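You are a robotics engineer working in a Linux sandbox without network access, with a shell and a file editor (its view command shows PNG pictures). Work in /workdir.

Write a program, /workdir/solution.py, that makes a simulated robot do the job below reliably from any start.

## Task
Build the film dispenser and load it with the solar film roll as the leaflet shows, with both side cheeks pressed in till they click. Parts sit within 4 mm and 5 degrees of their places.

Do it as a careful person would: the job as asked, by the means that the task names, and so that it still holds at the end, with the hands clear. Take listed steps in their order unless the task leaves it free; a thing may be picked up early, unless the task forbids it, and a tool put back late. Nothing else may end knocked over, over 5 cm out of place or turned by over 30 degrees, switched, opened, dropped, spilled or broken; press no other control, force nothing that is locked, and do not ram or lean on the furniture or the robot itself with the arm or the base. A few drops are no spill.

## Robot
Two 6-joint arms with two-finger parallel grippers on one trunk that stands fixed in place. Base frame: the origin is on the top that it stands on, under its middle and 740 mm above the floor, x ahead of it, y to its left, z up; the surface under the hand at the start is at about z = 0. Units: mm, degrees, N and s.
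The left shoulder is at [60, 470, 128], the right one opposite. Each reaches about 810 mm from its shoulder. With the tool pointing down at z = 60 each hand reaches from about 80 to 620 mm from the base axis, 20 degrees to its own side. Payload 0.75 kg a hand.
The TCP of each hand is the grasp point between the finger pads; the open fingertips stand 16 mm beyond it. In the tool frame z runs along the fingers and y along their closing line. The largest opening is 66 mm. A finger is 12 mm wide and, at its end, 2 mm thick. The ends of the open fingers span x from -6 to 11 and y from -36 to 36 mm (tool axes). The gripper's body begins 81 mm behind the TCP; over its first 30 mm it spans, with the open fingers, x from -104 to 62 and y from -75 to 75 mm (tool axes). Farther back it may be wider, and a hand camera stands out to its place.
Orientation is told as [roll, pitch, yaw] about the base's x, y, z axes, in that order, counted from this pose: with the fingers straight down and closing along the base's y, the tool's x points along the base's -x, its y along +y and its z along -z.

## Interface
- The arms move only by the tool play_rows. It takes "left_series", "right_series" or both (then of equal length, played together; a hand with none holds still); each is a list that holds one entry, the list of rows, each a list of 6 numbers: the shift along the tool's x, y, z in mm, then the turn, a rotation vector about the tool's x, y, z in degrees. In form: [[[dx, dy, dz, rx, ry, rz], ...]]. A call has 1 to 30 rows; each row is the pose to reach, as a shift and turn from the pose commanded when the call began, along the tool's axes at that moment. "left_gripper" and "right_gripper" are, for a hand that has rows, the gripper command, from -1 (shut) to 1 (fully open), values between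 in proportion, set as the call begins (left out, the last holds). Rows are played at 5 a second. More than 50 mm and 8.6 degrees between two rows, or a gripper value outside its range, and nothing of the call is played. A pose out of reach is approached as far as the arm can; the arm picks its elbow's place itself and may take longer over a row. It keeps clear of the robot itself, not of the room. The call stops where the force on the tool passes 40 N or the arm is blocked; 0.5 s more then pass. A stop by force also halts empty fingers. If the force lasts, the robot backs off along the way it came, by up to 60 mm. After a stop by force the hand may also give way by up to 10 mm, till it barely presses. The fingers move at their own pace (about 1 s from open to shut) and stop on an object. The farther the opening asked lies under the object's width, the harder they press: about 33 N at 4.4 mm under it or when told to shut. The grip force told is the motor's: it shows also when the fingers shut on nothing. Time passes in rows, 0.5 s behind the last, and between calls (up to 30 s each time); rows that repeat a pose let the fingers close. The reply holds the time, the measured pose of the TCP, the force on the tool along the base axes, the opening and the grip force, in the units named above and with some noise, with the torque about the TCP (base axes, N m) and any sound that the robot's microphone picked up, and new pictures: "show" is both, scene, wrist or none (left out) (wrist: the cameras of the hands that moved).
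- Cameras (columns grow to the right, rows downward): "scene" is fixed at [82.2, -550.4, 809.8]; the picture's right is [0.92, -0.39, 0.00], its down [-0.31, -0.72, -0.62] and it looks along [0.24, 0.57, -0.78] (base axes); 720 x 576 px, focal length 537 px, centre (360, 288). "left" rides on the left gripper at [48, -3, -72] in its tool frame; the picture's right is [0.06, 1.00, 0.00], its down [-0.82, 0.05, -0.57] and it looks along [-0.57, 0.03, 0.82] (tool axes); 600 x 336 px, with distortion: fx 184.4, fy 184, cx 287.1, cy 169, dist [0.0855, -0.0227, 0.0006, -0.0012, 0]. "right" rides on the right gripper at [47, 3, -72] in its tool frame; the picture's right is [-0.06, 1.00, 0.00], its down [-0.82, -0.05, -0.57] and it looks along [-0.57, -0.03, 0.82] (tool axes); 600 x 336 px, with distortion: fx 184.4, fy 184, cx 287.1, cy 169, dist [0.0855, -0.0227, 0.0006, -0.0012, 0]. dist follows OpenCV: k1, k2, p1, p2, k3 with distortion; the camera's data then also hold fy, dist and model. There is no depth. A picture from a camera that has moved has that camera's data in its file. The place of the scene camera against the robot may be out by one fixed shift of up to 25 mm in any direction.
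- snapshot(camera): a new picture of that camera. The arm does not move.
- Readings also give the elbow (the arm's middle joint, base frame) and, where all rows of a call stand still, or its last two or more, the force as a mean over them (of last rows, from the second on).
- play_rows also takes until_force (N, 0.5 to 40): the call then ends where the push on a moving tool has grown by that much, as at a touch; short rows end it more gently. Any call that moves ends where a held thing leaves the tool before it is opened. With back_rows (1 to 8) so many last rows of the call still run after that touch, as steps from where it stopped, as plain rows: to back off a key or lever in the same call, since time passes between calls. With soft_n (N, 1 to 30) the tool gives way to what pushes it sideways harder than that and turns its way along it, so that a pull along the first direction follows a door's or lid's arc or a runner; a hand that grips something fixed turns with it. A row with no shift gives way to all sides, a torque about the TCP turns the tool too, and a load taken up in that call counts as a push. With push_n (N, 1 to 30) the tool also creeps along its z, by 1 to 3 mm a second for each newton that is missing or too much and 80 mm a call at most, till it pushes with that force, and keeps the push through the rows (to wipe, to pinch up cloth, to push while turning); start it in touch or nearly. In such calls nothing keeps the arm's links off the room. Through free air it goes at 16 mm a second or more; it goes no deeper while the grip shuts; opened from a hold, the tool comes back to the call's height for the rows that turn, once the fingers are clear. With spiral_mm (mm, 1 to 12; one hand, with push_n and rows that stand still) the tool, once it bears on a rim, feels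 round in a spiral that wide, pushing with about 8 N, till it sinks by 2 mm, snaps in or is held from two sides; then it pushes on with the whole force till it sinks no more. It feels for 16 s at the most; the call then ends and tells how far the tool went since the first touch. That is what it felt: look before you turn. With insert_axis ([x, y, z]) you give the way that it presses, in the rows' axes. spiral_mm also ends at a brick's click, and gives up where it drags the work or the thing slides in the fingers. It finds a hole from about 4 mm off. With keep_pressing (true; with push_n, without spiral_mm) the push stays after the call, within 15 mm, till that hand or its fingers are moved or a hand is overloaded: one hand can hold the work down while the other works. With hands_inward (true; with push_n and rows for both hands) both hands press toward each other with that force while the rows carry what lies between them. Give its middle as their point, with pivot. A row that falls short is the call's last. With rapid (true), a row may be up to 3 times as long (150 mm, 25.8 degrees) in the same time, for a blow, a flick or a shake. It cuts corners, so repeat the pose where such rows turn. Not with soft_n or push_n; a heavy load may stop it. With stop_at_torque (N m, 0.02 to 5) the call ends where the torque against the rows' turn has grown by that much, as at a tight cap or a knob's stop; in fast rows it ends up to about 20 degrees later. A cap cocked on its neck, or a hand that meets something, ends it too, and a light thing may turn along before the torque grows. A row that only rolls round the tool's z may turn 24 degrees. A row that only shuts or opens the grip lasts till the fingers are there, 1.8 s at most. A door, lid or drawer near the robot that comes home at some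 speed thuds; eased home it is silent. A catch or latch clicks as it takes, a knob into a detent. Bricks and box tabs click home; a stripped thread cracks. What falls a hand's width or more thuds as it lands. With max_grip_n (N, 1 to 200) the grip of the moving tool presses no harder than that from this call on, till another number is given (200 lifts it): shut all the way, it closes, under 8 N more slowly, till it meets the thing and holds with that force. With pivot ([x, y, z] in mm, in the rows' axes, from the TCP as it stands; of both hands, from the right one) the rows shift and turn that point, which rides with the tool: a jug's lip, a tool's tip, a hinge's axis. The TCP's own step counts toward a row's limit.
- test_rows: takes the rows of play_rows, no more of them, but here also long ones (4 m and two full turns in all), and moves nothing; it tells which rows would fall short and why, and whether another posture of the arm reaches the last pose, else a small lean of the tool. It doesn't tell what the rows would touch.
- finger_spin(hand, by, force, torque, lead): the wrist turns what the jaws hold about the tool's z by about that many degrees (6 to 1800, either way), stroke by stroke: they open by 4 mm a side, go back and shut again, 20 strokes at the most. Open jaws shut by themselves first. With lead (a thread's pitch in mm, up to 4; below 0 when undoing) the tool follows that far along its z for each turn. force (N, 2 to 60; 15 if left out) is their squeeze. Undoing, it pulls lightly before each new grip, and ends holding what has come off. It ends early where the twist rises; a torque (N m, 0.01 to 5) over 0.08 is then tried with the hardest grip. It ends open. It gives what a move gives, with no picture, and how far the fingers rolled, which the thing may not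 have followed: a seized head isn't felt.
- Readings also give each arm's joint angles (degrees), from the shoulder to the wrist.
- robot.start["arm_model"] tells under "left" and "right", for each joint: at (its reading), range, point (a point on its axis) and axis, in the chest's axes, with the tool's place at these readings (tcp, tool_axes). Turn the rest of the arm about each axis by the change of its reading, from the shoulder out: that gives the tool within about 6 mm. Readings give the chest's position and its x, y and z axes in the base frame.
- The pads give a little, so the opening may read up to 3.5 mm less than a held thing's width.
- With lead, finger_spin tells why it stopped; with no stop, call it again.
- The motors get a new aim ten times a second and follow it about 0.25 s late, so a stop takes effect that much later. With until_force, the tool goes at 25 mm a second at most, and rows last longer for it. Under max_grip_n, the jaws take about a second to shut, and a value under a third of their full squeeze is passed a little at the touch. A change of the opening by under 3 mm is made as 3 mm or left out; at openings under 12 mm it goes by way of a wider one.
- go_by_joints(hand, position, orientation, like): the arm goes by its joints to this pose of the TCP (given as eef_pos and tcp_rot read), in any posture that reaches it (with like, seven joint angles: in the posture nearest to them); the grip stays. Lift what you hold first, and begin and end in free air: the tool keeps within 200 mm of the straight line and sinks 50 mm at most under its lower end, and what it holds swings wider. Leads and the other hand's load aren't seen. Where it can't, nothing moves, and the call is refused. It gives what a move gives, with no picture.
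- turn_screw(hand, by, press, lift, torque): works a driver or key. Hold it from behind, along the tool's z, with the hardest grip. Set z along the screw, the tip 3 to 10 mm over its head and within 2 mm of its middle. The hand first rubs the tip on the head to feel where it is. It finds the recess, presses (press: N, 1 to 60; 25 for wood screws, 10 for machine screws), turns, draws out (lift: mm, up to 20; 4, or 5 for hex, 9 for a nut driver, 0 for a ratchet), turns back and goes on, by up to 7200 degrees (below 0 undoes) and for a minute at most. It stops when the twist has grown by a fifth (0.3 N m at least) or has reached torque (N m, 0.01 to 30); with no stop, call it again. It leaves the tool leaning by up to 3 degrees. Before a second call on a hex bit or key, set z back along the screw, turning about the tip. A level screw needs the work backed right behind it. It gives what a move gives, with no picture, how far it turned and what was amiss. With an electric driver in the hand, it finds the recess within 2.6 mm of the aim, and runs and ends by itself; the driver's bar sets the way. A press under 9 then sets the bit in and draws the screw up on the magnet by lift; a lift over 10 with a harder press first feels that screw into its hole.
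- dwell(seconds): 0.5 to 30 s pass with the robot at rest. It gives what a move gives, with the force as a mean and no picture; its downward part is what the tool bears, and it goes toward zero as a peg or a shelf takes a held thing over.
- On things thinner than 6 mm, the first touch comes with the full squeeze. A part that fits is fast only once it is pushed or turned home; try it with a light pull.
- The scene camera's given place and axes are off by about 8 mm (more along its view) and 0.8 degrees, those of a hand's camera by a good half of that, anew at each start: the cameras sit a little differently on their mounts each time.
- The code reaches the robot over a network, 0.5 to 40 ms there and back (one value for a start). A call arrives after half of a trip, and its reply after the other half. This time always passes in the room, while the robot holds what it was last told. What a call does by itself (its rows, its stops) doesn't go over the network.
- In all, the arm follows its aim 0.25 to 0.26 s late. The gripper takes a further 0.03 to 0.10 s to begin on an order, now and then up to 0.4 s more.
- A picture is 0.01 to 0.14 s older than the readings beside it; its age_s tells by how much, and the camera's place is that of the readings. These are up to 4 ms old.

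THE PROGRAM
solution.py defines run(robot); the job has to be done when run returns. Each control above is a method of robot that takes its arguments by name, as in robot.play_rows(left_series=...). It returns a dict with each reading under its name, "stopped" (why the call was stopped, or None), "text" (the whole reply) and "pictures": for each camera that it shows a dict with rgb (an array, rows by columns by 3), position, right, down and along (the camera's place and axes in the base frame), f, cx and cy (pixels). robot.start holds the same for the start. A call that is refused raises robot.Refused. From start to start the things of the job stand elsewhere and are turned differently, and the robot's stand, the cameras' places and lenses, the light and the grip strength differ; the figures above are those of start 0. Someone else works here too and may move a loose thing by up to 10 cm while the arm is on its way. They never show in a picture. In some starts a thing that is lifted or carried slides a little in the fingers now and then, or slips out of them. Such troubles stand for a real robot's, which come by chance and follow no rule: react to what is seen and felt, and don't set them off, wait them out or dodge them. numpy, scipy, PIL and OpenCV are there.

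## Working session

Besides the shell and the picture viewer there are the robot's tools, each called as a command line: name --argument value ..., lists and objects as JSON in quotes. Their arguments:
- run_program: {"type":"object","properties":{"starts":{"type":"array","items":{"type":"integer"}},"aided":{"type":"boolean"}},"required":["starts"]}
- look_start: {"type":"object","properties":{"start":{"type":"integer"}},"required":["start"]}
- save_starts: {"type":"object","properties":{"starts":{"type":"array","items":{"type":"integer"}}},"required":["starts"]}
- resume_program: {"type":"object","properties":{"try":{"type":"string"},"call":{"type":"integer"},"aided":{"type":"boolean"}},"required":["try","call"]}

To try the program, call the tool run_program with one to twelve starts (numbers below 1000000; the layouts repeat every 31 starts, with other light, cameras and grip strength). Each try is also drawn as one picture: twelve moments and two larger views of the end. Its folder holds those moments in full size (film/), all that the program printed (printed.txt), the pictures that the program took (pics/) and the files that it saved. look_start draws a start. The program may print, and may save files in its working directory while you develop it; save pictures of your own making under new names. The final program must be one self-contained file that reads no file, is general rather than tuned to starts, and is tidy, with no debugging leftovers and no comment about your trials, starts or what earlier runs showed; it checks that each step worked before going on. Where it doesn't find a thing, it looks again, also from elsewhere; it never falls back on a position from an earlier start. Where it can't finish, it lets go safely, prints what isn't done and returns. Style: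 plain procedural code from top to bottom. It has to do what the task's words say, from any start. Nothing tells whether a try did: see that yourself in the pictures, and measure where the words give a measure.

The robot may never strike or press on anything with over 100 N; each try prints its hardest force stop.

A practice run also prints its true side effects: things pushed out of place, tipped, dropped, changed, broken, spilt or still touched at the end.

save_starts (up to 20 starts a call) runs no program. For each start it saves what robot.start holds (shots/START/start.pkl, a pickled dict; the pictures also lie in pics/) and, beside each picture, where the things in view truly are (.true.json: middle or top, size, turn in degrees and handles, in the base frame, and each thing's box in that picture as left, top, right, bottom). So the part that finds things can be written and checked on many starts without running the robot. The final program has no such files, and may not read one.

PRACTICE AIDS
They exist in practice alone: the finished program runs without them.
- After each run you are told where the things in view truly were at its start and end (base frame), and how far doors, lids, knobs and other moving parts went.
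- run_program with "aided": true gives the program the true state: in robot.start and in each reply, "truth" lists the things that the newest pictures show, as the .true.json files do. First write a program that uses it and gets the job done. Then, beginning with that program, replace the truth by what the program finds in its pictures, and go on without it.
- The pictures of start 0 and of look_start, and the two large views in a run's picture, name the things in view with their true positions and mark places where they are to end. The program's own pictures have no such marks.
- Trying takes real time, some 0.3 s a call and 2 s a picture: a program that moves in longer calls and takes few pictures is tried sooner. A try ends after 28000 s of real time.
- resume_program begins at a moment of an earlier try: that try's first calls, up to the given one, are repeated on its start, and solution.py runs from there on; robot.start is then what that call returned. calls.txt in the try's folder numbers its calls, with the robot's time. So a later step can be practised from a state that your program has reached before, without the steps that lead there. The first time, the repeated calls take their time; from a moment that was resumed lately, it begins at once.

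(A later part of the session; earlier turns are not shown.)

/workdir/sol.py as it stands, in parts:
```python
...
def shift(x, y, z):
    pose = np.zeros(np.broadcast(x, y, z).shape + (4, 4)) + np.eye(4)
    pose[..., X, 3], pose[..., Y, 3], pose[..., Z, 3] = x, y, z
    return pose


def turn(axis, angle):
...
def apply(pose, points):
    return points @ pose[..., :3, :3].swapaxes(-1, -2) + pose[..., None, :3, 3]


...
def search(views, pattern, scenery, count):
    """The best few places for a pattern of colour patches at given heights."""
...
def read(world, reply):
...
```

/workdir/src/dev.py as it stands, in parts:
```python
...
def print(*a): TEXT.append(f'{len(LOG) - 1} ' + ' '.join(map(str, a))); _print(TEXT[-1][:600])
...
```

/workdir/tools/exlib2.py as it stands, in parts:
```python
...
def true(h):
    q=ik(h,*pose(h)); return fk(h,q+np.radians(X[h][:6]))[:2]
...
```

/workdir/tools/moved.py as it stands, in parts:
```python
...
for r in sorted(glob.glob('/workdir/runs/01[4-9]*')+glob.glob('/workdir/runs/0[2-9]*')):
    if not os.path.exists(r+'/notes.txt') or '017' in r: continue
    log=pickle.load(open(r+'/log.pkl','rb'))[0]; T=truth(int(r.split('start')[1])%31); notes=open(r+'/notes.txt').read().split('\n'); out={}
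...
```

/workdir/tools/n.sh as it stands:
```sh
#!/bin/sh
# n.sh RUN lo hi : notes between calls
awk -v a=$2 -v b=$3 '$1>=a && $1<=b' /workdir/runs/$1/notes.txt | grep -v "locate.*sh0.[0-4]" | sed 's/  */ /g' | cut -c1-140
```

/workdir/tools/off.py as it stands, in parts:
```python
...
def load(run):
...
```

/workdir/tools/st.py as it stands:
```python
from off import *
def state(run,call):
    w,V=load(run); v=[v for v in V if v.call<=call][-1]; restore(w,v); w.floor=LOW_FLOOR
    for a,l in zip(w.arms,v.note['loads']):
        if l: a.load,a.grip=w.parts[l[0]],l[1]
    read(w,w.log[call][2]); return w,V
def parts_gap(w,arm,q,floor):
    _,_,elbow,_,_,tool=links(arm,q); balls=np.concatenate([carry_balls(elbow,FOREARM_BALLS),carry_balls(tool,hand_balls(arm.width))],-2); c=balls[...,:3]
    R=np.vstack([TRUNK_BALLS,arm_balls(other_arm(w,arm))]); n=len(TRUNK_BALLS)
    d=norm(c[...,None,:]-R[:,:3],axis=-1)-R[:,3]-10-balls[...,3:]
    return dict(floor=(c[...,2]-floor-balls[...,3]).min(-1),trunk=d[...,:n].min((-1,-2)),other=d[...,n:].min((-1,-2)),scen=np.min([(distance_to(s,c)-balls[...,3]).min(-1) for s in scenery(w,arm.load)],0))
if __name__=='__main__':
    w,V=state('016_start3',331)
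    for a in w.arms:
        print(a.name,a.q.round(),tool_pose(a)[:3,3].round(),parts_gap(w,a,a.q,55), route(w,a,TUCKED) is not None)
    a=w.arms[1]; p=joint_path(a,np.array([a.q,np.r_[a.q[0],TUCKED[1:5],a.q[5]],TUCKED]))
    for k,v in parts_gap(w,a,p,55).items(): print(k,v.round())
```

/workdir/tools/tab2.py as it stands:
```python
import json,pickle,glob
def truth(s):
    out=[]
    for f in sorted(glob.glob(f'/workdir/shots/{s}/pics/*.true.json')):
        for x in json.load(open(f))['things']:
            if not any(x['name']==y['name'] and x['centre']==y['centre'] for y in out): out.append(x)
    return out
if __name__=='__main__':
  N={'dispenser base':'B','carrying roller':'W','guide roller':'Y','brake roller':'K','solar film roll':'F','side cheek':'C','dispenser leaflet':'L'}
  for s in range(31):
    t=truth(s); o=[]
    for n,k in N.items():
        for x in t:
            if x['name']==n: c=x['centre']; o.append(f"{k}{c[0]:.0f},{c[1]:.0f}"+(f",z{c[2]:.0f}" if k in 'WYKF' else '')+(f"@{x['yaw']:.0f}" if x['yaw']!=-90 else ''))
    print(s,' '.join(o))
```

```bash
cd /workdir; cat src/5_motion.py src/6_survey.py
```

```text
# ---------------------------------------------------------------- moving

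TUCKED = np.array([0, -12, 88, 0, 100, 0])  # hand high up and near its own shoulder
LOW_FLOOR, HIGH_FLOOR = 55, 130  # what is not modelled lies below these: racks and stands, or any part
TRAVEL_ROOM = 25


def read(world, reply):
    for arm in world.arms:
        roll, pitch, yaw = reply[arm.name + '_tcp_rot']
        pose = shift(*reply[arm.name + '_eef_pos']) @ turn(Z, yaw) @ turn(Y, pitch) @ turn(X, roll) @ turn(Y, 180)
        arm.reading = joints_for(arm, pose)
        arm.q = arm.reading + arm.errors[:6]
        arm.width = reply[arm.name + '_gripper_width']
        if arm.load:
            arm.load.pose = tool_pose(arm) @ arm.grip


def at_rest(arm):
    """The command under which the joints stay where they are."""
    return arm.reading + friction_band(arm, arm.q)[0]


def play(world, arm, aims, **options):
    """Commands a series of joint angles. Rows count from the last command, which arm.aim keeps."""
    series = []
    for start, end in zip([arm.aim, *aims], aims):
        change = unstep(inv(tool_pose(arm, start)) @ tool_pose(arm, end))
        series += list(np.linspace(start, end, 2 + int(max(norm(change[:3]) / 45, norm(change[3:]) / 7.5)))[1:])
    for batch in np.array_split(series, 1 + len(series) // 23):
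        rows = unstep(inv(tool_pose(arm, arm.aim)) @ tool_pose(arm, batch))
        try:
            reply = world.robot.play_rows(**{arm.name + '_series': [rows.tolist()]}, **options)
        except world.robot.Refused as refusal:
            raise Trouble(f'a move was refused: {refusal}')
        read(world, reply)
        arm.aim = batch[-1]
        world.heard += ''.join(line for line in reply['text'].splitlines() if line.startswith('heard'))
        if reply['stopped']:
            arm.aim = at_rest(arm)
            raise Trouble(f'the {arm.name} hand was stopped: {reply["stopped"]}')
    return reply


def follow(world, arm, path, touching=False):
    """Takes the joints along a path, leading them by as much as gravity and friction hold them back."""
    lead, aims = arm.aim - arm.reading, []
    for before, q in zip([arm.q, *path], path):
        middle, half = friction_band(arm, q)
        lead = np.clip(lead + 8 * (q - before), middle - half, middle + half)
        aims.append(q - arm.errors[:6] + lead)
    reply = play(world, arm, aims + [aims[-1]] * 2 + [aims[-1] - lead + middle])
    if not touching:
        arm.aim = at_rest(arm)
    return reply


def straight_path(arm, start, end, pace):
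    """Joint angles along a straight line of the tool, pace mm apart."""
    change = unstep(inv(start) @ end)
    count = 1 + int(max(norm(change[:3]) / pace, norm(change[3:]) / 4))
    return joints_for(arm, start @ step(np.linspace(0 * change, change, count + 1)[1:]))


def slide(world, arm, pose, pace=15, touching=False):
    path = straight_path(arm, tool_pose(arm), pose, pace)
    if joint_room(path).min() < min(-6, joint_room(arm.q) - 1):
        raise Trouble(f'the {arm.name} hand cannot reach there')
    return follow(world, arm, path, touching)


def settle(world, arm, pose, tolerance=0.6, pace=15):
    """Moves straight to a pose in free air and corrects what the soft joints leave."""
    for _ in range(4):
        slide(world, arm, pose, pace)
        miss = unstep(inv(pose) @ tool_pose(arm))
        if max(norm(miss[:3]), norm(miss[3:]) * 1.5) < tolerance:
            return


def approach(world, arm, pose, tolerance=6):
    """Moves straight to a pose in short stretches, and gives up where something is in the way."""
    change = unstep(inv(tool_pose(arm)) @ pose)
    for goal in tool_pose(arm) @ step(np.linspace(0 * change, change, 2 + int(norm(change[:3]) / 22))[1:]):
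        for _ in range(2):
            slide(world, arm, goal, 6, touching=True)
            if norm((goal - tool_pose(arm))[:3, 3]) < tolerance:
                break
        else:
            raise Trouble(f'something is in the way of the {arm.name} hand')


def set_fingers(world, arm, width):
    play(world, arm, [arm.aim] * 7, **{arm.name + '_gripper': min(width, OPEN) / (OPEN / 2) - 1})


def other_arm(world, arm):
    return world.arms[arm is world.arms[0]]


def scenery(world, *skip):
    """The shapes of all things whose places are known."""
    return [placed(thing.shape, thing.pose) for thing in world.things
            if thing.pose is not None and not any(thing is left_out for left_out in skip)]


def clearance(world, arm, q, skip=None, width=None, floor=0, loaded=True):
    """The smallest gap that the arm and its load leave, for each posture."""
    _, _, elbow, _, _, tool = links(arm, q)
    balls = hand_balls(arm.width if width is None else width)
    if arm.load and loaded:
        balls = np.vstack([balls, carry_balls(arm.grip, arm.load.kind.balls)])
    balls = np.concatenate([carry_balls(elbow, FOREARM_BALLS), carry_balls(tool, balls)], -2)
    centres = balls[..., :3]
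    robot = np.vstack([TRUNK_BALLS, MOUNT_BALLS, arm_balls(other_arm(world, arm))])
    squares = (centres ** 2).sum(-1)[..., None] + (robot[:, :3] ** 2).sum(1) - 2 * centres @ robot[:, :3].T
    gaps = np.minimum(centres[..., Z] - floor, (np.sqrt(squares) - robot[:, 3]).min(-1) - 10)
    for shape in scenery(world, skip, arm.load):
        gaps = np.minimum(gaps, distance_to(shape, centres))
    return (gaps - balls[..., 3]).min(-1)


def joint_path(arm, corners):
    """Rows through a few postures, evenly paced, with a gentle start and end."""
    fine = np.vstack([np.linspace(a, b, 12) for a, b in zip(corners, corners[1:])])
    moves = unstep(inv(tool_pose(arm, fine[:-1])) @ tool_pose(arm, fine[1:]))
    heave = abs(np.diff(fine[:, 1])) / np.interp(fine[1:, 2], (42, 70), (1.8, 8))  # a stretched arm must go slowly
    rows = np.r_[0, np.cumsum(np.max([norm(moves[:, :3], axis=1) / 32, norm(moves[:, 3:], axis=1) / 6, heave], 0))]
    pace = np.ones(int(rows[-1]) + 3)
    pace[[0, -1]] = 0.3
    return np.array([np.interp(np.cumsum(pace) / pace.sum() * rows[-1], rows, angles) for angles in fine.T]).T


def route(world, arm, goal):
    """The shortest roomy way to a posture, drawing the hand up and in as far as that needs."""
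    ways = []
    for first, second, roll in product((0, 0.15, 0.35, 0.65, 1), (0, 0.15, 0.35, 0.65, 1), range(4)):
        corners = np.array([arm.q, arm.q, goal, goal])
        corners[1:3, 1:5] += np.array([[first], [second]]) * (TUCKED - corners[1:3])[:, 1:5]
        corners[1:3, 5] = ((arm.q[5], goal[5]), (arm.q[5], arm.q[5]), (goal[5], goal[5]), (0, 0))[roll]
        ways.append(corners)
    ways.sort(key=lambda corners: norm(np.diff(corners, axis=0) * (3, 3, 2, 1, 1, 1), axis=1).sum())
    for room, growth in ((65, 0.3), (40, 0.15), (TRAVEL_ROOM, 0.05), (TRAVEL_ROOM, 0)):
        floor = world.floor + TRAVEL_ROOM - room
        at_start, at_goal = clearance(world, arm, np.array([arm.q, goal]), floor=floor) - 3
        for corners in ways:
            path = joint_path(arm, corners)
            gone = np.cumsum(norm(np.diff(tool_pose(arm, [arm.q, *path])[:, :3, 3], axis=0), axis=1))
            needed = np.minimum(at_start + growth * gone, at_goal + growth * (gone[-1] - gone)).clip(None, room)
            if (joint_room(path).min() > min(0, joint_room(corners[[0, 3]]).min()) - 3
                    and (clearance(world, arm, path, floor=floor) > needed).all()):
                return path
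    return None


def travel(world, arm, goal):
    if abs(goal - arm.q).max() < 1.5:
        return
    path = route(world, arm, goal)
    if path is None:
        raise Trouble(f'the {arm.name} hand has no clear way')
    follow(world, arm, path)


def park(world, arm):
    travel(world, arm, TUCKED)


def look(world, arm):
    """Takes a picture with a hand at rest."""
    return taken_view(world, arm, play(world, arm, [arm.aim], show='wrist')['pictures'][arm.name])


def taken_view(world, arm, picture):
    axes = np.linalg.svd(np.array([picture['right'], picture['down'], picture['along']], float).T)
    told = shift(*picture['position'])
    told[:3, :3] = axes[0] @ axes[2]
    arm.lens = Record(focal=np.array([picture['f'], picture['fy']]), distortion=picture['dist'],
                      centre=np.array([picture['cx'], picture['cy']]))
    arm.mount = inv(tool_pose(arm, arm.reading)) @ told
    view = imagined_view(world, arm, arm.q)
    view.image = cv2.GaussianBlur(picture['rgb'].astype('f4'), (0, 0), 0.7)
    if arm.tint is not None:
        view.colours = relative_colours(view.image, arm.tint)
    return view


def imagined_view(world, arm, q):
    _, upper, _, _, _, _ = links(arm, q)
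    balls = np.vstack([TRUNK_BALLS, carry_balls(upper, UPPER_ARM_BALLS), arm_balls(other_arm(world, arm))])
    view = Record(arm=arm, reading=q - arm.errors[:6], lens=arm.lens, mount=arm.mount, balls=balls,
                  fingers=fingers_shape(round(arm.width)))
    set_camera(view, arm.errors)
    return view


def doubt(view, target, others):
    """The variance, in square mm, that the view would leave of the places of the target's ends."""
    slopes = outline(view, target.shape, target.pose, others, 8).slopes
    slopes = np.c_[slopes, np.ones(len(slopes))] / np.hypot(1, 0.7 * norm(slopes[:, :3], axis=1))[:, None]
    covariance = inv(slopes.T @ slopes + np.diag(np.r_[target.spread, 1] ** -2.0))
    return np.diag(covariance) @ (2, 1, 1, 1, 2, 2, 0)


def look_at(world, arm, targets, others, earlier=(), nearest=210):
    """Takes a picture from where it tells most about the targets, and unlike the earlier views."""
    azimuth, tilt, roll, distance, raised = world.random.uniform(
        (0, 0, 0, nearest, 0), (360, 65, 360, nearest + 170, 26), (9000, 5)).T
    middle = np.mean([target.pose[:3, 3] for target in targets[:2]], axis=0)
    cameras = (shift(*middle) @ turn(Z, azimuth) @ turn(Y, 180 - tilt) @ turn(Z, roll) @ shift(0, 0, -distance)
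               @ turn(X, -raised))
    postures = joints_for(arm, cameras @ inv(step(arm.errors[6:]) @ arm.mount))
    postures = postures[joint_room(postures) > 4][:600]
    postures = postures[clearance(world, arm, postures, floor=world.floor) > TRAVEL_ROOM + 5][:45]
    shapes = [placed(target.shape, target.pose) for target in targets]
    costs = []
    for q in postures:
        view = imagined_view(world, arm, q)
        novelty = min([norm(view.reading - seen.reading) for seen in earlier if seen.arm is arm] + [120])
        left_open = sum(doubt(view, target, others + shapes[k + 1:]) for k, target in enumerate(targets))
        lowness = max(np.degrees(np.arccos(unit(view.camera[:3, 3] - middle)[Z])) - 40, 0)
        costs.append(6 * np.log(left_open) + 0.1 * (lowness - novelty) + 0.01 * norm(q - arm.q))
    for q in postures[np.argsort(costs)[:20]]:
        path = route(world, arm, q)
        if path is not None:
            follow(world, arm, path)
            return look(world, arm)
    raise Trouble(f'the {arm.name} hand found no place to look from')
# ---------------------------------------------------------------- what is to be found

def rod_pattern(colour, radius, height):
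    flank = (radius + 7, radius + 20)
    return Record(period=180, extent=(150, radius + 14), rest=shift(0, 0, height), layers=[
        (colour, height, [(1, (0, 116), (3 - radius, radius - 3)), (-0.4, (0, 116), flank),
                          (-0.4, (0, 116), (-flank[1], -flank[0])), (-0.2, (126, 156), (-radius, radius))])])


BASE_PATTERN = Record(period=360, extent=(80, 60), rest=np.eye(4), layers=[
    (YELLOW, PLATE_TOP, [(0.5, (0, 108), (-89, -77)), (-0.3, (0, 108), (-66, -40)), (-0.2, (116, 146), (-89, -77))]),
    (GREY, PLATE_TOP, [(0.5, (0, 112), (-68, 86)), (-0.3, (0, 150), (99, 114)), (-0.2, (158, 173), (-90, 90))])])
LEAFLET_PATTERN = Record(period=360, extent=(150, 80), rest=np.eye(4), layers=[
    (WHITE, 0, [(0.4, (0, 205), (-92, -72)), (-0.4, (0, 205), (-122, -102))]),
    (WHITE, 90, [(0.6, (0, 205), (-60, -34)), (-0.6, (218, 260), (-60, -34))])])
STANDING_CHEEK_PATTERN = Record(period=180, extent=(90, 30), rest=turn(Z, 90) @ shift(0, 0, 9 + CHEEK_FOOT), layers=[
    (BLUE, 33, [(0.6, (0, 72), (-4, 4)), (-0.2, (0, 72), (14, 32)), (-0.2, (0, 72), (-32, -14)),
                (-0.2, (84, 110), (-6, 6))]),
    (BLUE, 85, [(0.4, (0, 12), (-4, 4)), (-0.4, (24, 70), (-6, 6))])])


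def way_to_lie(shape, pattern, spread):
    return Record(shape=shape, pattern=pattern, spread=spread)


def fallen_cheek(tilt, level):
    """A cheek that leans over by an angle, with its foot at a level."""
    sine, cosine = np.sin(np.radians(tilt)), np.cos(np.radians(tilt))

    def between(low, high):
        return (low - CHEEK_FOOT) * sine - 4 * cosine, (high - CHEEK_FOOT) * sine + 4 * cosine

    foot = [(0.6, (0, 72), between(2, 32)), (-0.3, (84, 104), between(0, 50)),
            (-0.3, (0, 72), (-CHEEK_FOOT * sine - 32, -CHEEK_FOOT * sine - 14))]
    tower = [(0.4, (0, 12), between(45, 115)), (-0.4, (24, 72), between(62, 120))]
    pattern = Record(period=360, extent=(40, 40), layers=[(BLUE, level + 3 + 20 * cosine, foot),
                                                          (BLUE, level + 3 + 85 * cosine, tower)],
                     rest=shift(0, 0, level + CHEEK_FOOT * cosine) @ turn(Z, -90) @ turn(Y, -tilt))
    return way_to_lie(CHEEK, pattern, (12, 8, 8, 5, 12, 8))


PIN_HEIGHT = PLATE_TOP + NOTCH_FLOOR + PIN_RADIUS
FILM_HEIGHT = PIN_HEIGHT + np.sqrt((FILM_RADIUS + ROLLER_RADIUS) ** 2 - INNER_NOTCH ** 2)
SPARE_NOTCHES = [shift(0, CHANNEL_Y + OUTER_NOTCH, PIN_HEIGHT)]
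SPARE_SPOTS = ([shift(0, 0, PLATE_TOP + CHEEK_FOOT) @ turn(Z, yaw) for yaw in range(0, 180, 15)]
               + [shift(0, 0, PLATE_TOP + 5) @ turn(Z, yaw) @ turn(Y, 90) for yaw in range(0, 360, 30)])


def rod_kind(name, shape, radius, levels, **handling):
    lies = [way_to_lie(shape, rod_pattern(shape.colour[0], radius, level), (12, 8, 8, ROUND, 3, 3)) for level in levels]
    return Record(name=name, shape=shape, lies=lies, width=2 * radius, round=True,
                  spread_at_rest=(5, 8, 2, ROUND, 0.7, 2), spread_in_hand=(5, 1.5, 3, ROUND, 3, 1), **handling)


def roller_kind(name, colour, gates):
    return rod_kind(name, roller_shape(colour), ROLLER_RADIUS, (15, 45, 72), balls=ROLLER_BALLS, pinch=9,
                    lean=50, slides=(0, -20, 20, -40, 40), gates=gates, play=(1.6, 1.5, 0.6, 0.8),
                    spares=SPARE_NOTCHES, detour=30)


# pinch: how far short of the part's origin the TCP stays; lean: how far the hand may lean over it;
# slides: how far off its middle it may be held; gates: the heights over its seat at which it is lined up;
# play: how exactly, in x, y, yaw and tilt; spares: where on the base it may be set down for a new grip;
# detour: what that costs a plan
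SIDE_CHEEK = Record(name='side cheek', shape=CHEEK, width=27, round=False, spread_at_rest=(8, 8, 2, 0.7, 0.7, 2),
                    lies=[way_to_lie(CHEEK_IN_STAND, STANDING_CHEEK_PATTERN, (8, 8, 3, 1, 2, 3)),
                          *map(fallen_cheek, (90, 90, 70, 48, 25, 90), (8, 25, 15, 18, 18, 50))],
                    spread_in_hand=(3, 1.5, 3, 1.5, 3, 2), balls=CHEEK_BALLS, pinch=8, lean=60, slides=(0,),
                    gates=(45, 20), play=(1.2, 1.5, 0.8, 1), spares=SPARE_SPOTS, detour=300)
CARRYING_ROLLER = roller_kind('carrying roller', WHITE, (108, 28))
GUIDE_ROLLER = roller_kind('guide roller', YELLOW, (104, 28))
BRAKE_ROLLER = roller_kind('brake roller', BLACK, (55, 29))
FILM = rod_kind('film roll', FILM_ROLL, FILM_RADIUS, (31, 75), balls=FILM_BALLS, pinch=2, lean=30, slides=(0,),
                gates=(105, 91), play=(1.6, 3, 1.5, 1), spares=[], detour=0)
DISPENSER = Record(name='base', lies=[way_to_lie(None, BASE_PATTERN, (8, 8, 2, 0.3, 0.3, 3))])
STAND_UP_LEAFLET = Record(name='leaflet', lies=[way_to_lie(LEAFLET, LEAFLET_PATTERN, (20, 20, 1, 0.3, 0.3, 5))])
BASE_SPREAD = (3, 3, 2, 0.3, 0.3, 0.8)

STEPS = [(SIDE_CHEEK, [shift(side * CHANNEL_X, CHANNEL_Y, PLATE_TOP + CHEEK_FOOT) for side in (-1, 1)]),
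         (CARRYING_ROLLER, [shift(0, CHANNEL_Y + side * INNER_NOTCH, PIN_HEIGHT) for side in (-1, 1)]),
         (GUIDE_ROLLER, [shift(0, CHANNEL_Y - OUTER_NOTCH, PIN_HEIGHT)]),
         (FILM, [shift(0, CHANNEL_Y, FILM_HEIGHT)]),
         (BRAKE_ROLLER, [shift(0, CHANNEL_Y, FILM_HEIGHT + FILM_RADIUS + ROLLER_RADIUS)])]


def new_thing(kind, shape):
    """A thing has no pose while its place is unknown, and after it has become part of the base's shape."""
    return Record(kind=kind, shape=shape, pose=None, last_seen=None, seat=None, clicked=False, failed_plans=[])


def new_world(robot):
    arms = [Record(name=name, errors=np.zeros(12), load=None, claims=[], tint=None, finger_margin=5)
            for name in SHOULDERS]
    base, leaflet = new_thing(DISPENSER, without_long_rims(BASE)), new_thing(STAND_UP_LEAFLET, LEAFLET)
    parts = [new_thing(kind, kind.shape) for kind, seats in STEPS for _ in seats]
    world = Record(robot=robot, arms=arms, base=base, leaflet=leaflet, parts=parts, things=[base, leaflet, *parts],
                   random=np.random.default_rng(0), floor=HIGH_FLOOR, heard='')
    read(world, robot.start)
    for arm in arms:
        arm.aim = at_rest(arm)
    return world


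# ---------------------------------------------------------------- survey and calibration

ERROR_SPREAD = np.array([1, 1, 1.5, 2.5, 2.5, 2.5, 4, 4, 4, 0.5, 0.5, 0.5])
SWEEP = [(-15, 290, -85), (5, 350, 0), (50, 350, 0), (35, 330, -85), (70, 300, 85)]  # azimuth, radius, roll


def sweep(world, arm):
    """Pictures of the arm's side of the table, from above all that stands on it; a little different each time."""
    side, views = np.sign(-SHOULDERS[arm.name][Y]), []
    for azimuth, radius, roll in SWEEP + (arm.tint is not None) * world.random.uniform(-1, 1, (5, 3)) * (8, 10, 30):
        pose = (shift(*SHOULDERS[arm.name][:2], 0) @ turn(Z, side * azimuth) @ shift(radius, 0, 310)
                @ turn(Y, 180) @ turn(Z, side * roll))
        travel(world, arm, joints_for(arm, pose))
        views.append(look(world, arm))
    if arm.tint is None:
        arm.tint = table_tint([view.image for view in views])
        for view in views:
            view.colours = relative_colours(view.image, arm.tint)
    return views


def sight_base(view, pose, reaches):
    """Where the base lies as this view alone sees it, or None."""
    found, = fit([view], [guess(BASE, pose, (25, 25, 25, 5, 5, 6))], [], reaches, view)
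    if found.share < 0.6 or found.count < 60:
        return None
    weights = inv(np.linalg.cholesky(found.covariance + np.diag((0.7 * VIEW_SPREAD) ** 2)))
    return Record(view=view, seen_as=inv(view.camera) @ found.pose, weights=weights, merit=merit(found))


def calibrate(world, sightings, views):
    """Finds the errors of both arms, and the base's place, that explain all sightings of the base."""
    def unpack(values):
        return dict(zip(SHOULDERS, values[:24].reshape(2, 12))), shift(*values[24:26], 0) @ turn(Z, values[26])

    def misses(values):
        errors, base = unpack(values)
        seen = [sighting.weights @ unstep(inv(base) @ set_camera(sighting.view, errors[sighting.view.arm.name])
                                          @ sighting.seen_as) for sighting in sightings]
        return np.concatenate([values[:24] / np.tile(ERROR_SPREAD, 2), *seen])

    base = world.base.pose
    start = np.r_[world.arms[0].errors, world.arms[1].errors, base[:2, 3], np.degrees(np.arctan2(base[Y, X], base[X, X]))]
    solution = least_squares(misses, start, loss='cauchy', f_scale=3)
    errors, world.base.pose = unpack(solution.x)
    for arm in world.arms:
        arm.errors = errors[arm.name]
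        arm.q = arm.reading + arm.errors[:6]
    for view in views:
        set_camera(view, view.arm.errors)
    return norm(solution.fun[24:].reshape(-1, 6), axis=1)


def first_sighting(world, arm, views):
    """Finds the base for an arm that is not calibrated yet, so each view is searched by itself."""
    for _ in range(3):
        own = sweep(world, arm)
        park(world, arm)
        views += own
        sightings = [sight_base(view, place, (16, 12, 8, 6, 4, 3))
                     for view in own for place in search([view], BASE_PATTERN, [], 2)]
        if any(sightings):
            return max(filter(None, sightings), key=lambda sighting: sighting.merit)
    raise Trouble('the base was not found')


def flat(pose):
    return shift(pose[X, 3], pose[Y, 3], 0) @ turn(Z, np.degrees(np.arctan2(pose[Y, X], pose[X, X])))


def locate(world, thing, views, hints=()):
    """Searches the views for a thing: at the hinted poses, and in each way that it may lie."""
    others, finds = scenery(world, thing), []
    guesses = [guess(thing.shape, hint, thing.kind.lies[0].spread) for hint in hints]
    for lie in thing.kind.lies:
        guesses += [guess(lie.shape or thing.shape, place, lie.spread)
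                    for place in search(views, lie.pattern, others, 2)]
        while guesses:
            found, = fit(views, [guesses.pop()], others)
            report('locate ' + thing.kind.name, found, True)
            if found.count > 110 and found.share > 0.6 and found.support > 0.35:
                finds.append(found)
        if any(found.share > 0.8 for found in finds):
            break
    if finds:
        found = max(finds, key=merit)
        thing.pose, thing.shape = flat(found.pose) if thing is world.base else found.pose, found.shape
    return bool(finds)


def lose(thing):
    thing.last_seen, thing.pose = thing.pose, None


def find_again(world, thing, seat=None):
    """Looks round the place where a thing was last seen, then over the whole table."""
    arms, views = [arm for arm in world.arms if not arm.load], []
    hints = [] if seat is None else [world.base.pose @ seat]
    if thing.last_seen is not None:
        arm = min(arms, key=lambda arm: norm(thing.last_seen[:3, 3] - SHOULDERS[arm.name]))
        area = guess(BASE, flat(thing.last_seen), BASE_SPREAD)
        hints.append(thing.last_seen)
        while len(views) < 6 and not (len(views) > 2 and locate(world, thing, views, hints)):
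            views.append(look_at(world, arm, [area], scenery(world, thing), views, 260))
        park(world, arm)
    for arm in arms:
        if thing.pose is None:
            views += sweep(world, arm)
            park(world, arm)
            locate(world, thing, views, hints)
    if thing.pose is None:
        thing.last_seen = None
        raise Trouble(f'the {thing.kind.name} was not found')


def survey(world):
    views, sightings = [], []
    park(world, world.arms[1])
    for arm in world.arms:
        sightings.append(first_sighting(world, arm, views))
        world.base.pose = flat(sightings[0].view.camera @ sightings[0].seen_as)
        calibrate(world, sightings, views)
    sightings = list(filter(None, [sight_base(view, world.base.pose, (14, 10, 6, 4, 3)) for view in views]))
    calibrate(world, sightings, views)
    if not locate(world, world.leaflet, views):
        with suppress(Trouble):
            find_again(world, world.leaflet)
    for arm in world.arms:
        for _ in range(6):
            views.append(look_at(world, arm, [guess(BASE, world.base.pose, BASE_SPREAD)], scenery(world, world.base),
                                 [sighting.view for sighting in sightings], 230))
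            sightings += filter(None, [sight_base(views[-1], world.base.pose, (12, 8, 6, 4, 3))])
            misses = calibrate(world, sightings, views)
        park(world, arm)
        arm.finger_margin = 1.5
    note('calibration', misses.round(1))
    for part in world.parts:
        locate(world, part, views)
```

```bash
cd /workdir/tools; ./n.sh 020_start52 400 440; echo; ./n.sh 020_start57 280 320; echo; ./n.sh 020_start33 285 320; cat bl.py; ls ../runs | tail -15; du -sh ../runs; df -h /workdir | tail -1
```

```text
 402 part -0.0 0.0 0.0 -0.0 -0.0 -0.0 n169 b0 sh0.89 sup0.82 sd 1.0 0.1 0.5
 402 base -0.1 -0.0 0.0 -0.1 0.0 0.0 n388 b0 sh0.76 sup0.68 sd 1.0 0.1 0.5
 402 miss -0.5 0.1 0.4 0.1 -0.2 0.3
 407 part -0.0 -0.0 0.1 -0.0 0.0 0.0 n148 b0 sh0.80 sup0.90 sd 0.9 0.1 0.5
 407 base -0.1 -0.0 0.0 -0.1 0.0 0.0 n374 b0 sh0.75 sup0.78 sd 0.8 0.1 0.5
 407 miss 0.4 0.1 -1.1 -0.0 0.5 1.1
 413 part -0.1 -0.0 0.1 -0.0 0.0 0.0 n151 b0 sh0.81 sup0.91 sd 0.9 0.1 0.5
 413 base -0.1 -0.0 -0.0 -0.1 0.0 -0.0 n377 b0 sh0.74 sup0.74 sd 0.9 0.1 0.5
 413 miss 1.1 -0.3 2.2 -0.2 -0.1 0.0
 415 in 0.8 -0.8 12.9 
 420 part 0.3 0.0 0.2 -0.0 -0.1 0.0 n170 b0 sh0.78 sup0.77 sd 0.7 0.2 0.5
 420 base 0.2 -0.0 -0.0 -0.1 0.0 0.0 n457 b0 sh0.75 sup0.74 sd 0.5 0.2 0.4
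 420 seated 1.6 -0.7 12.6 0.3 -6.7 0.2
420 While fitting the brake roller: the brake roller was not seen to sit in its seat.
 430 locate brake roller 255.2 -66.6 125.0 0.9 -6.3 10.4 n257 b0 sh0.82 sup0.68 sd 0.9 0.7 1.0
 430 locate brake roller 255.3 -66.6 125.0 0.6 -6.3 10.4 n258 b0 sh0.83 sup0.70 sd 0.9 0.7 1.0
 433 PLAN brake roller right -1000 lean/slide/roll 0 0 0 
 437 above 0.6 -0.3 -0.0 -0.0 -0.0 -0.1 n108 b0 sh0.91 sup0.91 sd 2.3 0.1 1.6

 280 above -0.6 0.3 0.6 0.0 -0.1 0.0 n129 b0 sh1.00 sup1.00 sd 2.4 0.1 1.4
 283 above -0.4 0.1 0.2 0.0 -0.1 0.0 n115 b0 sh0.92 sup0.86 sd 2.8 0.1 0.9
 284 shut 21.1 -1.9 -0.3 -1.8 -0.1 0.0 0.3
 290 part -0.0 -0.0 -0.0 0.0 0.0 -0.0 n163 b0 sh0.86 sup0.77 sd 1.1 0.1 0.6
 290 base -0.1 -0.0 0.0 -0.0 0.0 0.0 n426 b0 sh0.83 sup0.80 sd 1.0 0.2 0.5
 290 miss 2.5 -0.4 -5.1 -0.1 0.3 -0.0
 296 part 0.1 -0.0 -0.0 0.0 0.0 -0.0 n149 b0 sh0.93 sup0.74 sd 0.8 0.1 0.4
 296 base 0.1 0.0 0.0 -0.0 0.0 -0.0 n429 b0 sh0.80 sup0.82 sd 0.7 0.1 0.2
 296 miss 1.2 0.3 1.8 0.2 -0.0 -0.1
 298 in 2.1 -0.1 13.0 
 303 part 0.4 0.0 0.2 -0.0 -0.0 -0.0 n147 b0 sh1.00 sup1.00 sd 0.7 0.2 0.6
 303 base 0.1 -0.0 0.1 -0.0 -0.0 0.0 n550 b0 sh0.79 sup0.71 sd 0.5 0.1 0.3
 303 seated 2.8 0.3 13.7 0.0 -5.5 -0.2
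303 While fitting the guide roller: the guide roller was not seen to sit in its seat.
 312 locate guide roller 294.2 -112.7 50.7 0.4 -5.1 4.1 n221 b27 sh0.84 sup0.13 sd 1.2 0.9 2.3
 312 locate guide roller 335.2 -110.7 57.9 0.2 -5.4 4.0 n296 b0 sh0.99 sup0.99 sd 1.0 0.8 1.1
 312 locate guide roller 335.4 -110.6 57.6 0.2 -5.2 4.0 n294 b0 sh0.99 sup0.99 sd 1.0 0.8 1.1
 313 PLAN guide roller right -1000 lean/slide/roll 0 0 0 
 316 above -1.2 -0.2 0.2 -0.0 0.0 -0.1 n79 b0 sh0.98 sup0.96 sd 2.2 0.2 1.8
 319 above -0.3 0.1 0.3 0.0 0.0 0.0 n86 b0 sh0.95 sup0.95 sd 2.5 0.1 1.7

 286 above -0.8 0.3 0.6 0.0 0.0 0.0 n107 b0 sh0.84 sup0.83 sd 3.0 0.1 0.8
 287 shut 21.2 -1.8 0.7 2.0 -0.2 -0.3 0.1
 293 part 0.2 0.0 0.0 -0.0 0.1 0.0 n135 b0 sh0.80 sup0.87 sd 1.1 0.1 0.5
 293 base 0.0 -0.0 0.1 -0.0 0.1 0.0 n427 b0 sh0.84 sup0.72 sd 1.0 0.3 0.5
 293 miss 1.9 -1.9 -0.9 0.3 -0.1 0.1
 299 part -0.0 0.2 -1.1 0.0 -0.1 0.0 n153 b0 sh0.87 sup0.70 sd 0.8 0.1 0.4
 299 base 0.0 -0.0 0.1 -0.0 0.0 -0.0 n393 b0 sh0.75 sup0.73 sd 0.7 0.1 0.3
 299 miss 0.5 -0.3 -0.3 0.3 -0.2 0.1
 301 in 2.1 0.8 12.1 
 306 part 0.4 0.0 0.1 -0.0 -0.0 -0.0 n157 b0 sh0.97 sup0.91 sd 0.6 0.1 0.5
 306 base 0.1 -0.0 0.1 -0.0 0.0 0.0 n531 b0 sh0.78 sup0.75 sd 0.5 0.1 0.3
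 306 seated 2.6 0.3 13.0 0.1 -5.4 -0.3
306 While fitting the guide roller: the guide roller was not seen to sit in its seat.
 315 locate guide roller 249.9 -154.6 44.4 0.9 -4.1 19.8 n146 b59 sh0.65 sup0.03 sd 1.5 0.8 4.2
 315 locate guide roller 369.9 -110.1 38.0 0.2 -1.1 20.1 n227 b7 sh0.89 sup0.19 sd 1.8 0.7 1.8
 315 locate guide roller 352.6 -118.3 58.0 0.9 -5.0 19.7 n294 b0 sh1.00 sup1.00 sd 1.3 0.7 1.1
 315 locate guide roller 353.2 -118.0 57.7 0.8 -4.4 19.7 n294 b0 sh1.00 sup1.00 sd 1.3 0.7 1.1
 317 PLAN guide roller right -1000 lean/slide/roll 0 0 0 
 320 above -0.6 -0.3 0.4 -0.0 -0.2 -0.1 n86 b0 sh0.99 sup0.97 sd 2.3 0.1 1.7
# bl.py RUN call : held part relative to its seat in the calls before a block
from st import *
run,call=sys.argv[1],int(sys.argv[2]); w,V=state(run,call); a=[a for a in w.arms if a.load][0]; k=a.load.kind
v=[v for v in V if v.call<=call][-1]
for i in range(v.call,call+1):
    r=w.log[i][2]; read(w,r); P=inv(w.base.pose)@a.load.pose; seat=min([s for kk,S in STEPS if kk is k for s in S]+list(k.spares),key=lambda s:norm((s-P)[:3,3]))
    R=w.base.pose[:3,:3]; print(run[-8:],i,k.name[:5],'seat y',seat[1,3].round(),'off',(P-seat)[:3,3].round(1),'axis',P[:3,0].round(3),'tool z',(R.T@tool_pose(a)[:3,2]).round(2),'F',(R.T@r[a.name+'_wrist_force']).round(),'q',a.q.round())
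019_start27
019_start28
019_start29
020_start33
020_start43
020_start46
020_start52
020_start53
020_start54
020_start55
020_start56
020_start57
020_start58
020_start59
020_start60
7.0G	../runs
/dev/vda        252G  9.6G   72G  12% /
```

```bash
cd /workdir/tools; cat off.py; cat tr.py; cat v.py; cat sg.py; cat ed.py; cat tt.py
```

```text
import sys,pickle,glob,time; sys.path[:0]=['/workdir','/workdir/tools']
import sol; from sol import *
sol.note=sol.report=sol.note_plan=lambda *a:None
from tab2 import truth
np.set_printoptions(precision=2,suppress=True,linewidth=190)
def load(run):
    if '_' not in run: run=sorted(glob.glob(f'/workdir/runs/*_start{run}'))[-1].split('/')[-1]
    D=pickle.load(open(f'/workdir/runs/{run}/log.pkl','rb'))
    L,N,E=D if isinstance(D,tuple) else (D,{},None)
    w=new_world(Record(start=L[0][2])); w.log=L; w.notes=N; w.truth=truth(int(run.split('start')[1])%31); V=[]
    if E is None:
        import re; t=open(f'/workdir/runs/{run}/printed.txt').read().split('\n'); E=[(np.array(x.strip('[] ').split(),float),None) for x in t[3:5]]
    for a,(e,t) in zip(w.arms,E): a.errors=e; a.tint=t; a.finger_margin=1.5
    for i,(name,kw,r,_) in enumerate(L[1:],1):
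        read(w,r)
        for a in w.arms:
            if a.name in r.get('pictures',{}): v=taken_view(w,a,r['pictures'][a.name]); v.rgb=r['pictures'][a.name]['rgb']; v.call=i; v.note=N.get(i); v.truth=r.get('truth'); V.append(v)
    for a in w.arms:
        if a.tint is None and any(v.arm is a for v in V):
            a.tint=table_tint([v.image for v in V if v.arm is a][:5])
            for v in V:
                if v.arm is a: v.colours=relative_colours(v.image,a.tint)
    return w,V
def restore(w,v):
    for t,p in zip(w.things,v.note['poses']): t.pose=p
    for p,s,k in zip(w.parts,v.note['seats'],v.note['stand']): p.seat=s; p.shape=CHEEK_IN_STAND if k else p.kind.shape
    w.base.shape=join([without_long_rims(BASE)]+[placed(p.kind.shape,p.seat) for p in w.parts if p.seat is not None])
def by_call(V,*calls): return [next(v for v in V if v.call==c) for c in calls]
def true_poses(w,name,things=None):
    out=[]
    for t in things or w.truth:
        if name in t['name']:
            c=list(t['centre'])
            if name in('base','leaflet'): c[2]=0
            if 'cheek' in name: c[2]+=CHEEK_FOOT-60
            out.append(shift(*c)@turn(Z,t['yaw']))
    return out
def draw(v,items,sc=1.5,scen=(),gamma=.8,label=''):
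    im=cv2.resize((255*(v.rgb[...,::-1]/255.)**gamma).astype('uint8'),None,fx=sc,fy=sc,interpolation=cv2.INTER_CUBIC)
    for it in items:
        e=outline(v,it[0],it[1],it[2] if len(it)>2 else scen)
        if not len(e.pixels): continue
        r,q,_=match_edges(v,e,3)
        for u,n,a,b in zip(e.pixels,e.normals,r,q):
            cv2.circle(im,tuple(np.round(((u+.5)*sc-.5)*16).astype(int)),int(9*sc),(0,255,0) if b>.25 and abs(a)<1.2 else (0,160,255) if b>.25 else (0,0,255),-1,cv2.LINE_AA,4)
    cv2.putText(im,f'{v.call} {v.arm.name[0]} {label}',(4,14),0,.5,(0,0,255)); return im
def mosaic(ims,cols,f='/workdir/view/c.png'):
    ims=list(ims)
    while len(ims)%cols: ims.append(np.zeros_like(ims[0]))
    cv2.imwrite(f,np.vstack([np.hstack(ims[i:i+cols]) for i in range(0,len(ims),cols)]))
def ortho(V,h=10):
    P=np.dstack([TABLE_GRID,np.full(TABLE_GRID.shape[:2],h)]); tot=0; wt=0
    for v in V:
        s=apply(inv(v.camera),P); px=project(v.lens,s); k=((s[...,2]>40)&in_picture(px,2)&(sample(v.depth,px/4)>s[...,2]))*1e5*(v.camera[2,3])/norm(s,axis=-1).clip(200)**3
        tot=tot+k[...,None]*sample(v.image,px); wt=wt+k
    return (tot/(wt[...,None]+.05)).clip(0,255).astype('uint8')[...,::-1].transpose(1,0,2)[::-1,::-1].copy()
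# tr.py RUN lo hi arm : trace of the calibrated tool pose per call
from off import *
w,V=load(sys.argv[1]); a=w.arms[sys.argv[4]=='r']
for i in range(int(sys.argv[2]),int(sys.argv[3])+1):
    n,kw,r,_=w.log[i]; read(w,r); k=[x for x in kw if 'series' in x][0]; T=tool_pose(a)
    print(i,k[0],len(kw[k][0]),f"t{r['time']:.0f}",'last row',np.round(kw[k][0][-1][:3],1),'at',T[:3,3].round(1),'z',T[:3,2].round(2),'q',a.q.round(),'F',np.round(r[a.name+'_wrist_force']),f'w{a.width:.0f}',r['stopped'] or '',*[l for l in r['text'].splitlines() if l.startswith('heard')])
# v.py RUN cols scale call.. : the views with the outlines that the program expected
from off import *
w,V=load(sys.argv[1]); ims=[]
for v in by_call(V,*map(int,sys.argv[4:])):
    restore(w,v); items=[(t.shape,t.pose,scenery(w,t)) for t in w.things if t.pose is not None and t is not w.leaflet]
    ims.append(draw(v,items,float(sys.argv[3])))
mosaic(ims,int(sys.argv[2]))
# sg.py RUN scale call.. : refit of the sight that ends at each call, drawn in both views
from sights import *
w,V=load(sys.argv[1]); ims=[]; sc=float(sys.argv[2])
for c in map(int,sys.argv[3:]):
    a,b=by_call(V,c-1,c); restore(w,b); p,held=subject(w,a); sp=p.kind.spread_in_hand if held else (1.5,4,4,.01 if p.kind.round else 2,2,2)
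    S=scenery(w,p,w.base); f,g=firm_fit(w,[a,b],[guess(p.shape,p.pose,sp),guess(w.base.shape,w.base.pose,BASE_SPREAD)],S)
    print(c,f.change,f.count,round(f.share,2),round(f.support,2),'|',g.change,g.count,round(g.share,2),round(g.support,2))
    for v in (a,b):
        cam=v.camera
        if v is b:
            h,=fit([v],[guess(g.shape,g.pose,VIEW_SPREAD*2)],S+[placed(f.shape,f.pose)],(5,3),v); v.camera=g.pose@inv(h.pose)@cam
        im=draw(v,[(f.shape,f.pose,S+[placed(g.shape,g.pose)]),(g.shape,g.pose,S+[placed(f.shape,f.pose)])],sc,gamma=.65)
        u=(project(v.lens,apply(inv(v.camera),f.pose[None,:3,3]))[0]*sc).astype(int); W,H=760,min(520,im.shape[0])
        x=np.clip(u[0]-W//2,0,im.shape[1]-W); y=np.clip(u[1]-H//2,0,im.shape[0]-H); im=im[y:y+H,x:x+W].copy(); cv2.putText(im,str(v.call),(4,14),0,.5,(0,0,255)); ims.append(im)
mosaic(ims,2)
def edit(p,*pairs):
    p='/workdir/src/'+p; s=open(p).read()
    for a,b in pairs:
        assert s.count(a)==1,(p,a,s.count(a))
        s=s.replace(a,b)
    open(p,'w').write(s)
def between(p,a,b,new):
    p='/workdir/src/'+p; s=open(p).read(); i=s.index(a); j=s.index(b,i) if b else len(s)
    open(p,'w').write(s[:i]+new+s[j:])
# tt.py RUN lo hi name : truth of a thing per picture call
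from off import *
log=pickle.load(open(f'/workdir/runs/{sys.argv[1]}/log.pkl','rb'))[0]
for i in range(int(sys.argv[2]),int(sys.argv[3])+1):
    for t in log[i][2].get('truth') or []:
        if sys.argv[4] in t['name'] and log[i][2].get('pictures'): print(i,round(log[i][2]['time']),np.round(t['centre']),round(t['yaw']),t.get('tilt'),end=' | ')
```

```bash
cd /workdir/tools; cat > fo.py <<'E'
# fo.py RUNPREFIX.. : true end offsets of all parts from their seats (aided runs) and the film's line-up notes
from off import *
import re
for pre in sys.argv[1:]:
  for d in sorted(glob.glob(f'/workdir/runs/{pre}*')):
    log=pickle.load(open(d+'/log.pkl','rb'))[0]; last={}
    for e in log:
        if e[2].get('pictures'):
            for t in e[2].get('truth') or []: last[t['name']]=t
    if not last: continue
    b=last['base'] if 'base' in last else [t for n,t in last.items() if 'base' in n][0]
    B=shift(*b['centre'][:2],0)@turn(Z,b['yaw'])
    s=''
    for n,t in last.items():
        if 'base' in n or 'leaflet' in n: continue
        p=apply(inv(B),np.array([t['centre']],float))[0]; s+=f"{n[:5]} {p[0]:.1f} "
    T=open(d+'/notes.txt').read(); i=T.rfind('PLAN film'); j=T.find('PLAN',i+5)
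    print(d[-7:],s,'|',*[l.split()[1]+' '+l.split()[2] for l in T[i:j].splitlines() if re.search(' (miss|in|seated) ',l) and 'While' not in l])
E
./py fo.py 020 017 2>&1 | cut -c1-220; python3 - <<'E'
import json
for t in json.load(open([f for f in __import__('glob').glob('/workdir/shots/0/pics/*scene.true.json')][0])) if 0 else []: pass
E
ls ../shots/0/pics; cat ../shots/0/pics/*scene.true.json | head -c 1800
```

```text
start33 carry 0.1 guide 0.3 brake 0.7 solar 0.7 side  128.2 rolle 530.3 core  173.8  | miss -6.9 miss 1.3 miss -1.7 miss 1.1 miss 0.6 miss -0.9 in 0.2 seated 0.1
start43 carry 1.4 guide -0.8 brake -0.1 solar 0.9 side  -127.9 rolle -540.8 core  -237.5  | miss -13.8 miss 0.3 miss 0.2 in 0.1 seated -1.4
start46 carry 0.9 guide -1.0 brake 0.7 solar 2.7 side  127.6 rolle 274.5 core  414.9  | miss 7.1 miss 0.3 miss -0.5 miss 0.4 in 1.9 seated 1.5
start52 carry -0.9 guide 1.3 brake -1.6 solar -0.4 side  -128.7 rolle 501.8 core  307.5  | miss -7.1 miss -0.6 miss 0.3 in 0.1 seated -0.6
start53 carry -0.5 guide 0.0 brake -1.7 solar -2.7 side  -127.5 rolle -467.4 core  -346.9  | miss -11.9 miss 0.7 miss -0.3 in 0.9 seated -3.2
start54 carry 0.3 guide -1.0 brake 1.2 solar 0.3 side  128.7 rolle -536.4 core  530.4  | miss -0.5 miss 0.8 miss 0.1 miss -1.0 miss 0.3 miss -3.4 miss -1.5 miss 2.0 miss -0.4 miss -0.2 in 1.5 seated -1.4
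start55 carry -0.2 guide -1.8 brake -1.0 solar -0.3 side  -128.4 rolle 472.8 core  -547.9  | miss 0.6 miss -1.1 miss -0.6 in 0.4 seated 0.2
start56 carry -1.0 guide -0.0 brake 0.0 solar -1.0 side  -128.0 rolle -550.0 core  520.0  | miss 3.1 miss -0.0 miss -2.0 miss 0.0 in 0.8 seated -2.4
start57 carry 0.6 guide 2.0 brake 1.1 solar 2.1 side  128.5 rolle 363.7 core  299.0  | miss -9.1 miss 0.1 miss 1.2 in 1.2 seated -2.8
start58 carry 0.4 guide 0.5 brake 1.1 solar 1.7 side  127.9 rolle 616.8 core  26.7  | miss -3.8 miss 1.1 miss -1.6 miss -0.0 in 1.0 seated -0.9
start59 carry 0.3 guide -1.0 brake -1.0 solar -0.9 side  127.2 rolle -573.5 core  496.2  | miss 2.7 miss 0.6 miss 0.4 in 1.3 seated -3.1
start60 carry 0.3 guide 0.0 brake -1.9 solar 3.2 side  128.3 rolle -529.5 core  539.6  | miss -1.7 miss -1.1 in 1.0 seated -0.3
Traceback (most recent call last):
  File "/workdir/tools/fo.py", line 6, in <module>
    log=pickle.load(open(d+'/log.pkl','rb'))[0]; last={}
                    ~~~~^^^^^^^^^^^^^^^^^^^
FileNotFoundError: [Errno 2] No such file or directory: '/workdir/runs/017_start0/log.pkl'
000_left.json
000_left.png
000_left.true.json
000_right.json
000_right.png
000_right.true.json
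000_scene.json
000_scene.png
000_scene.true.json
{"time_s": 0.0, "things": [{"name": "dispenser base", "centre": [275.0, -67.0, 12.0], "size": [300.0, 185.0, 23.0], "yaw": 173.0, "tilt": 0, "foot_top_z": [0.0, 23.0], "box": [262, 275, 452, 377]}, {"name": "carrying roller", "centre": [218.0, 287.0, 11.0], "size": [276.0, 22.0, 22.0], "yaw": -92.0, "tilt": 8, "foot_top_z": [-1.0, 23.0], "box": [249, 166, 287, 254]}, {"name": "guide roller", "centre": [313.0, 300.0, 20.0], "size": [276.0, 22.0, 22.0], "yaw": -90.0, "tilt": 3, "foot_top_z": [8.0, 32.0], "box": [286, 150, 332, 233]}, {"name": "brake roller", "centre": [368.0, 300.0, 20.0], "size": [276.0, 22.0, 22.0], "yaw": -90.0, "tilt": 3, "foot_top_z": [8.0, 32.0], "box": [309, 145, 357, 226]}, {"name": "carrying roller", "centre": [423.0, 300.0, 20.0], "size": [276.0, 22.0, 22.0], "yaw": -90.0, "tilt": 3, "foot_top_z": [8.0, 32.0], "box": [331, 140, 360, 188]}, {"name": "solar film roll", "centre": [178.0, -311.0, 34.0], "size": [238.0, 54.0, 54.0], "yaw": 160.0, "tilt": 4, "foot_top_z": [0.0, 69.0], "box": [270, 446, 441, 495]}, {"name": "side cheek", "centre": [405.0, -275.0, 69.0], "size": [10.0, 150.0, 120.0], "yaw": -90.0, "tilt": 0, "foot_top_z": [9.0, 129.0], "box": [435, 360, 525, 419]}, {"name": "side cheek", "centre": [405.0, -345.0, 69.0], "size": [10.0, 150.0, 120.0], "yaw": -90.0, "tilt": 0, "foot_top_z": [9.0, 129.0], "box": [457, 401, 551, 460]}, {"name": "dispenser leaflet", "centre": [597.0, -6.0, 133.0], "size": [420.0, 193.0, 265.0], "yaw": -85.0, "tilt": 0, "foot_top_z": [0.0, 265.0], "box": [426, 78, 649, 357]}]}
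```

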